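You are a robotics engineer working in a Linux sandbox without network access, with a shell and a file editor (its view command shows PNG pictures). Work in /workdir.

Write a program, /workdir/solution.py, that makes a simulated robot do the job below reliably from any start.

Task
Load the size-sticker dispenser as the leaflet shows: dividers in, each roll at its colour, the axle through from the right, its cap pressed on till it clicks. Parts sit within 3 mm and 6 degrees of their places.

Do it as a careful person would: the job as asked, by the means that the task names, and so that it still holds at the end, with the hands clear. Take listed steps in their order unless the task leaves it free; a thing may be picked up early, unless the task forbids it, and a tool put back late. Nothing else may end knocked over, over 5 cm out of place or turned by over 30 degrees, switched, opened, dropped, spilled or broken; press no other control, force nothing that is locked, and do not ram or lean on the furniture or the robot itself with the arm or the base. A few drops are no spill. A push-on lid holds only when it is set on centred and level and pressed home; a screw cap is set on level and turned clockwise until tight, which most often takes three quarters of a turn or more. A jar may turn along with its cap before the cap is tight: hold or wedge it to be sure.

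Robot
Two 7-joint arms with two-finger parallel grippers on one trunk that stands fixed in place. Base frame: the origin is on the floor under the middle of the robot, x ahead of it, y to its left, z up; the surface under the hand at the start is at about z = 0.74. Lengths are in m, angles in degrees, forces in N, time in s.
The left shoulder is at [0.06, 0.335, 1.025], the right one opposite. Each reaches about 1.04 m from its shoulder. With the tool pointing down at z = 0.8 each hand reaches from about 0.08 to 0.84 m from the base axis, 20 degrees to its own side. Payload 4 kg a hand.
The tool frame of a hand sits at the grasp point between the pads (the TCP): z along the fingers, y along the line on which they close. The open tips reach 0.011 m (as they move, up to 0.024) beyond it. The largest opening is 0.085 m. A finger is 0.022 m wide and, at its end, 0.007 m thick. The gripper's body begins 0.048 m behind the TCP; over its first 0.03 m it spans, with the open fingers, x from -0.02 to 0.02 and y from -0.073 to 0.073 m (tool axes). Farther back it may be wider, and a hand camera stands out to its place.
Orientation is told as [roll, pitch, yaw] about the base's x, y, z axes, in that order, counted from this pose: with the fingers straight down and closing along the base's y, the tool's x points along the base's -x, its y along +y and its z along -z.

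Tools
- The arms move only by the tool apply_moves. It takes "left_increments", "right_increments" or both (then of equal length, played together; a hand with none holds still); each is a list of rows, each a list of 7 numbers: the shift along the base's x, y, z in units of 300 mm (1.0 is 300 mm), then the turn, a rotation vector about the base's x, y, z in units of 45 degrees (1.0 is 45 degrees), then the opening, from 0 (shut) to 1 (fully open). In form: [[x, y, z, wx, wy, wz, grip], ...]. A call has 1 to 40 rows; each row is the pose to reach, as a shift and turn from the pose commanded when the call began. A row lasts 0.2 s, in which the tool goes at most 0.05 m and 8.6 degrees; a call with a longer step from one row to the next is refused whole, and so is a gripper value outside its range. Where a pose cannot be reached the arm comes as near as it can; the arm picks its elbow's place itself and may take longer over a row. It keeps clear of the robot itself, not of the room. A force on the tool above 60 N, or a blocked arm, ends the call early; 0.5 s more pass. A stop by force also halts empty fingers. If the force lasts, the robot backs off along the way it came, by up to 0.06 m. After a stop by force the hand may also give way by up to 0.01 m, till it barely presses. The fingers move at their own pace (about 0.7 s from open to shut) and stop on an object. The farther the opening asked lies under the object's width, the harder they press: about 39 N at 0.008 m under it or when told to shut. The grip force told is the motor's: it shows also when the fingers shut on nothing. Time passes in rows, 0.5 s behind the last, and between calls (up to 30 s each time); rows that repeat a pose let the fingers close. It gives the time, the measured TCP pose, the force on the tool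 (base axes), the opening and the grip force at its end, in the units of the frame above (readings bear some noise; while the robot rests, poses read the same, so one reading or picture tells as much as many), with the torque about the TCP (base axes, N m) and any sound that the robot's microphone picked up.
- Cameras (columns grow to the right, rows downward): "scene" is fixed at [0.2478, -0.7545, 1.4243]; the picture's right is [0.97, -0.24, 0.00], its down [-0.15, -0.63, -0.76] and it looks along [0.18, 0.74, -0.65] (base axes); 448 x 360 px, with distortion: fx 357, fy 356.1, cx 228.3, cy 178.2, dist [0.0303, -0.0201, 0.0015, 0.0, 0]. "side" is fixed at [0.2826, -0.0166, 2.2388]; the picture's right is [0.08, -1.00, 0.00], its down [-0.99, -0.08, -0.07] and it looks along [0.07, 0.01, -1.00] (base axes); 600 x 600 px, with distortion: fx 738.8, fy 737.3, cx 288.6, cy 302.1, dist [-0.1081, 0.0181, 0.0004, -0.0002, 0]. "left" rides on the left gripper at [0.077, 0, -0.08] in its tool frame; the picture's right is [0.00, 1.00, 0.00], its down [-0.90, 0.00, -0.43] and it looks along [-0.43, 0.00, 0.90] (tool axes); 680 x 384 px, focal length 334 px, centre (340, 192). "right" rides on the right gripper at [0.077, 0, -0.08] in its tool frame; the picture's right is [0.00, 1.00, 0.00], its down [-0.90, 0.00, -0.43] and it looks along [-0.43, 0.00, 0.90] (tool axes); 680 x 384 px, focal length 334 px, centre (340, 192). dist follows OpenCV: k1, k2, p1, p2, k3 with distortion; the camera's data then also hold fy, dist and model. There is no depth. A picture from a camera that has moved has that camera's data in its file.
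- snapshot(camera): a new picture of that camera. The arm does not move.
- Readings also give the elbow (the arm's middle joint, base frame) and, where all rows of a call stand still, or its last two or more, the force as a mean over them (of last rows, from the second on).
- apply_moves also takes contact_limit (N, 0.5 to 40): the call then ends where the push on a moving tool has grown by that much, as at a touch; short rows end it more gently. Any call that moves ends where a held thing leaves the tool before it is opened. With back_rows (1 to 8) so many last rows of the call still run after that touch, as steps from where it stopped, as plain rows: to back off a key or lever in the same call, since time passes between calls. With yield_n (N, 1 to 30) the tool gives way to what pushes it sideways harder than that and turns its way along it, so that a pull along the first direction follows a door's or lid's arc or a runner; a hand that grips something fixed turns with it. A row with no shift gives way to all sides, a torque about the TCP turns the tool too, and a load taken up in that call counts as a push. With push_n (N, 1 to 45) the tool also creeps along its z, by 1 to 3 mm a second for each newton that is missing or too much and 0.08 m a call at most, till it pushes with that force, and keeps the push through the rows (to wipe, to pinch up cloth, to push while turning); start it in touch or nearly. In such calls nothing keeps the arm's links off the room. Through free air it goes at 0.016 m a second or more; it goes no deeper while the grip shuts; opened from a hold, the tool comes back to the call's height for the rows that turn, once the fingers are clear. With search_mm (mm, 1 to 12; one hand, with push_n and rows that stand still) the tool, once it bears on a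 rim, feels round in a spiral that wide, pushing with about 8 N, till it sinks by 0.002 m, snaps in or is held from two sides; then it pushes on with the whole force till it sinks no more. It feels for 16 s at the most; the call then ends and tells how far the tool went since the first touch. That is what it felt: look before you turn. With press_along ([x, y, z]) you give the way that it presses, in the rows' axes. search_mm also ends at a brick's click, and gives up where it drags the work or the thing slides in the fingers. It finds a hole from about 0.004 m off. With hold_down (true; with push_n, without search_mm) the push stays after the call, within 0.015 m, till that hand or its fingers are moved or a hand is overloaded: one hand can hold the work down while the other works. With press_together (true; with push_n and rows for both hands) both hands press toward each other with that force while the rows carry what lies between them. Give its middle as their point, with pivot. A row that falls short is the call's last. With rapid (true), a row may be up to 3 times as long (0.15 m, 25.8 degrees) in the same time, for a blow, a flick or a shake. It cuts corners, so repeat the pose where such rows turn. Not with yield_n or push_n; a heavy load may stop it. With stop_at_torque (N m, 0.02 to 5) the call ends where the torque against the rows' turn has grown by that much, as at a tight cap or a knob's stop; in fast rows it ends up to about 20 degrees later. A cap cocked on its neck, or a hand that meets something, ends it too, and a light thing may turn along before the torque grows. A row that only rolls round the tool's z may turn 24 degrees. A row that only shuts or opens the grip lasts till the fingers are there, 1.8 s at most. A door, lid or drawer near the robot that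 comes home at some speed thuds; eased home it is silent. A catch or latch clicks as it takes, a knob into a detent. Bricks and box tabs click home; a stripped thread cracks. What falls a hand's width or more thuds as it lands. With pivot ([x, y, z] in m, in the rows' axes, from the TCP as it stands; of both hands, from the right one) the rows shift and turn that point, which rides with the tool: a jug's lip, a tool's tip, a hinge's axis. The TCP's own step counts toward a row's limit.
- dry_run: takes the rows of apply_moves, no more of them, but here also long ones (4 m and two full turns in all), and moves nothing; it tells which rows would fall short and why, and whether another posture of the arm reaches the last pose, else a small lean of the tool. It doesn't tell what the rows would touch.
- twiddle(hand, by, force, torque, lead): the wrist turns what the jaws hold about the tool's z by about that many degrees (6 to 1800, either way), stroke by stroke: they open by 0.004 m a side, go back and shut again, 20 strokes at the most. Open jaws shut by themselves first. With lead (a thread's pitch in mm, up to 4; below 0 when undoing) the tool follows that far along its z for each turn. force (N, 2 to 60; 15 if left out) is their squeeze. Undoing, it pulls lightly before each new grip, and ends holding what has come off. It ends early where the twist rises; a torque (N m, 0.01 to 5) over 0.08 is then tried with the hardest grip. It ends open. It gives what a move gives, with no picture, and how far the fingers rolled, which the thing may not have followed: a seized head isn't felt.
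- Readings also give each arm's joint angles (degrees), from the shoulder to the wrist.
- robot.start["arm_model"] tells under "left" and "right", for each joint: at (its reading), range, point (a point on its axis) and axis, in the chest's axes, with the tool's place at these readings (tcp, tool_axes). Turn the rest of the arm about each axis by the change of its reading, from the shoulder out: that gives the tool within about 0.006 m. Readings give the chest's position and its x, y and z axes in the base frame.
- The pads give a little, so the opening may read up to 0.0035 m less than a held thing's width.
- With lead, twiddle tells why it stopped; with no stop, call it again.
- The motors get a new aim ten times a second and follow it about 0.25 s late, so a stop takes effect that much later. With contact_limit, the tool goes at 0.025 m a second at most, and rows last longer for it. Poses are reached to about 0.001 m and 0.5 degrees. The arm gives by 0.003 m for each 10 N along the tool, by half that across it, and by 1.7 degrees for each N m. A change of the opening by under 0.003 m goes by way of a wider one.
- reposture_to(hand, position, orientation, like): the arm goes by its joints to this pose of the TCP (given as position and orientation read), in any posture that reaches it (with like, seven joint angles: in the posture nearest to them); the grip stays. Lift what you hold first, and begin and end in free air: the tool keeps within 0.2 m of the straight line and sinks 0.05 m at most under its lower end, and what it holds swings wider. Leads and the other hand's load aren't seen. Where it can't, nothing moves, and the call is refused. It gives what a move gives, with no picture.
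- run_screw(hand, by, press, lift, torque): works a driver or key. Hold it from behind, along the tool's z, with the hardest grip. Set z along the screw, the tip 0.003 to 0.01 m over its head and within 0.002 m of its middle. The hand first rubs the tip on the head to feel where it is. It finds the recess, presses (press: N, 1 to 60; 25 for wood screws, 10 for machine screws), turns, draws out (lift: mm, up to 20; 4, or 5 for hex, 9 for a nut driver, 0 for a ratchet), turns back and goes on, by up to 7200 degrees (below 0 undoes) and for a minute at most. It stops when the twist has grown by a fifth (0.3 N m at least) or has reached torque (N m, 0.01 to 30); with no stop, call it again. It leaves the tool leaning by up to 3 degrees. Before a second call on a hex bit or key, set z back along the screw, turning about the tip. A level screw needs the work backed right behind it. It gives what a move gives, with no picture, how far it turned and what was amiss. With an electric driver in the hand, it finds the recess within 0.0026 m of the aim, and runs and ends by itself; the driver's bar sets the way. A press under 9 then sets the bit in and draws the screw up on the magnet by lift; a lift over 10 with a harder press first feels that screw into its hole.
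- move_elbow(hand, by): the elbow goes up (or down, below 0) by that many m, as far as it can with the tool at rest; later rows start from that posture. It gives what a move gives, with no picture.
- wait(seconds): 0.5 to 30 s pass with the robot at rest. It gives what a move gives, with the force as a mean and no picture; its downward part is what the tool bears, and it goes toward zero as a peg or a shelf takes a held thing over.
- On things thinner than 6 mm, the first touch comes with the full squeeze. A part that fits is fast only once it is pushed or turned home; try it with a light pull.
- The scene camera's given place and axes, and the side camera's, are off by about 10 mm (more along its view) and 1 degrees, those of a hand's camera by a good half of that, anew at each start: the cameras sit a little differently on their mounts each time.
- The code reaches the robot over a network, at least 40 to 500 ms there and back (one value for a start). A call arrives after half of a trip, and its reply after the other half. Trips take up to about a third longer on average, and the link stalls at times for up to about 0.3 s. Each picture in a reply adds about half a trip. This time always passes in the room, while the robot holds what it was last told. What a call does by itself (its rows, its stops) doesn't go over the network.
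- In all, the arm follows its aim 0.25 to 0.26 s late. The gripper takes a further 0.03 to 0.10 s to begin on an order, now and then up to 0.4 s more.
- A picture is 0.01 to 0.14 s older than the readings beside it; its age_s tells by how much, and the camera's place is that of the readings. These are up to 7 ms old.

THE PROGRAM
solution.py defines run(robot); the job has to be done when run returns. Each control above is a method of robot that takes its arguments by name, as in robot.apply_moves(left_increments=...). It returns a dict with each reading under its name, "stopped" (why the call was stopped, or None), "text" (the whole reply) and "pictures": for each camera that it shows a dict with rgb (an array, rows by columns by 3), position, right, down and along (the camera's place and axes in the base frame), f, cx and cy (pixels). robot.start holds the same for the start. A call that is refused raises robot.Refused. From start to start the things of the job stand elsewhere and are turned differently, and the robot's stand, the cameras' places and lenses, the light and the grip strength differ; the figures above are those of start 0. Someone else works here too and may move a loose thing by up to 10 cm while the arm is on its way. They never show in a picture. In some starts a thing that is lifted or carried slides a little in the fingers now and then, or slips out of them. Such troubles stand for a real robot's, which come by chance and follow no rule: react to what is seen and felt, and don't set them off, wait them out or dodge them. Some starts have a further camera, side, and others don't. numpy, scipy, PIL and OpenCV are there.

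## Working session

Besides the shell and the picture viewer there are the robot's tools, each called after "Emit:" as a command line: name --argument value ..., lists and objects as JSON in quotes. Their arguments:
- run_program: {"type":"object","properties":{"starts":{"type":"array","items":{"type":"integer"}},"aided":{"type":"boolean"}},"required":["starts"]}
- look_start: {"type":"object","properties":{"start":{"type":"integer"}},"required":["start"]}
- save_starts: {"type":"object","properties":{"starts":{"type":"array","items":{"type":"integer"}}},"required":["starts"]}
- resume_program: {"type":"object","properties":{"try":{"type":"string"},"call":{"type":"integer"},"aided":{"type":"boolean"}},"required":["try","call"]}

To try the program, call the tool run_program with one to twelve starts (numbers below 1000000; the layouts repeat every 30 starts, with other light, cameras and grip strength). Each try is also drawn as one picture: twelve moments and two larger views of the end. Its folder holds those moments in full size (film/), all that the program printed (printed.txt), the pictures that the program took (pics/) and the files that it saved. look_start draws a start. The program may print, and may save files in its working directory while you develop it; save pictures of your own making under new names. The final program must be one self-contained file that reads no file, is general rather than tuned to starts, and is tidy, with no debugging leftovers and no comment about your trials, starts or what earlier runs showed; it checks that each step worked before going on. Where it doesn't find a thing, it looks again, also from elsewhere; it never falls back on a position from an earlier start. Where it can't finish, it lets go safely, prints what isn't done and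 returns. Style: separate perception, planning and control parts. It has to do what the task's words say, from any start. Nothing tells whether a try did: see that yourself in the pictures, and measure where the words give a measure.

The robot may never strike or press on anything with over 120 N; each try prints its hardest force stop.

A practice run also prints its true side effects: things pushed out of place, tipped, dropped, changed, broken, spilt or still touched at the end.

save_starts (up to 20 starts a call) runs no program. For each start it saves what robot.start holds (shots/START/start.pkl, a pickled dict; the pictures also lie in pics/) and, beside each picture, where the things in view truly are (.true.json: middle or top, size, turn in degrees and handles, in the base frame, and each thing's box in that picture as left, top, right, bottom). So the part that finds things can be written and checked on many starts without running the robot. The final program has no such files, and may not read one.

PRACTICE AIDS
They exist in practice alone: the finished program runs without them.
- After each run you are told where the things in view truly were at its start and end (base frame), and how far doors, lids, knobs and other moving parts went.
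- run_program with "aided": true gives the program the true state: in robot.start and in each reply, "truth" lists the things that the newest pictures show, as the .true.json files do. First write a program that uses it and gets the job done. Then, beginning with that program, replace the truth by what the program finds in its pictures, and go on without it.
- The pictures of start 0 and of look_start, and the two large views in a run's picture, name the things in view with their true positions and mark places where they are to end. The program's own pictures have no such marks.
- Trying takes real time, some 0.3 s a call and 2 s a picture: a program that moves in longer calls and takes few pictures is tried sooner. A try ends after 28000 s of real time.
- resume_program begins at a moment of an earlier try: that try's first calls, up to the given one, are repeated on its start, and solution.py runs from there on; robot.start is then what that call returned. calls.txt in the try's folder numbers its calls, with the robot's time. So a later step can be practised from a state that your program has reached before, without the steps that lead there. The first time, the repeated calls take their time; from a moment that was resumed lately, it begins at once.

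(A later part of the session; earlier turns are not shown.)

View /workdir/dev/setbacks032.png

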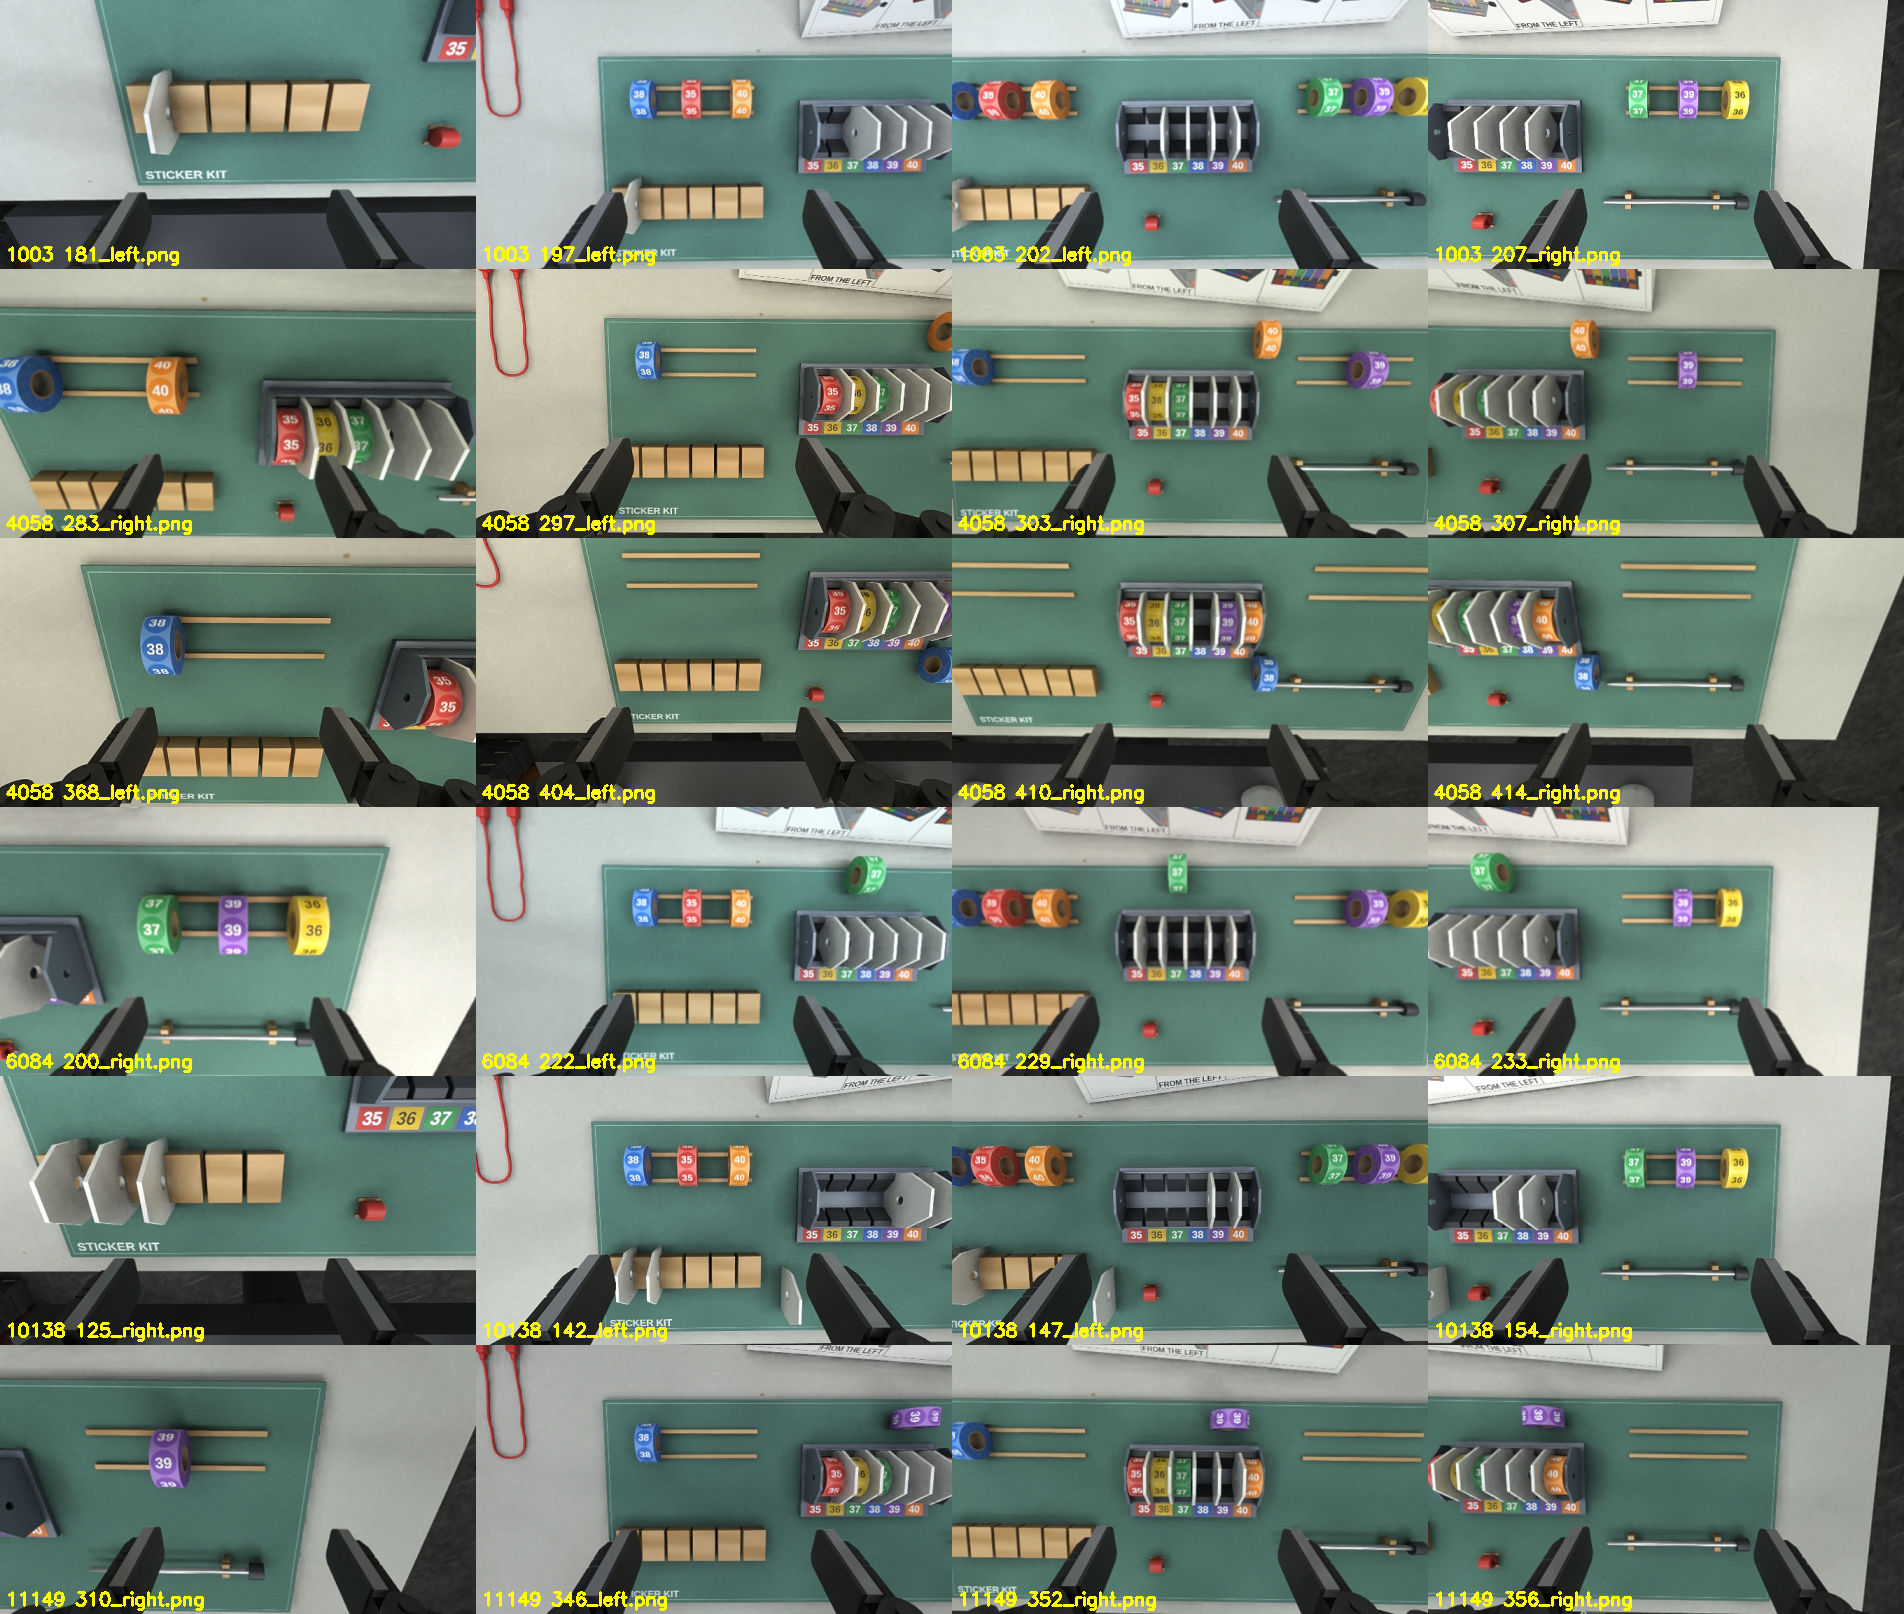

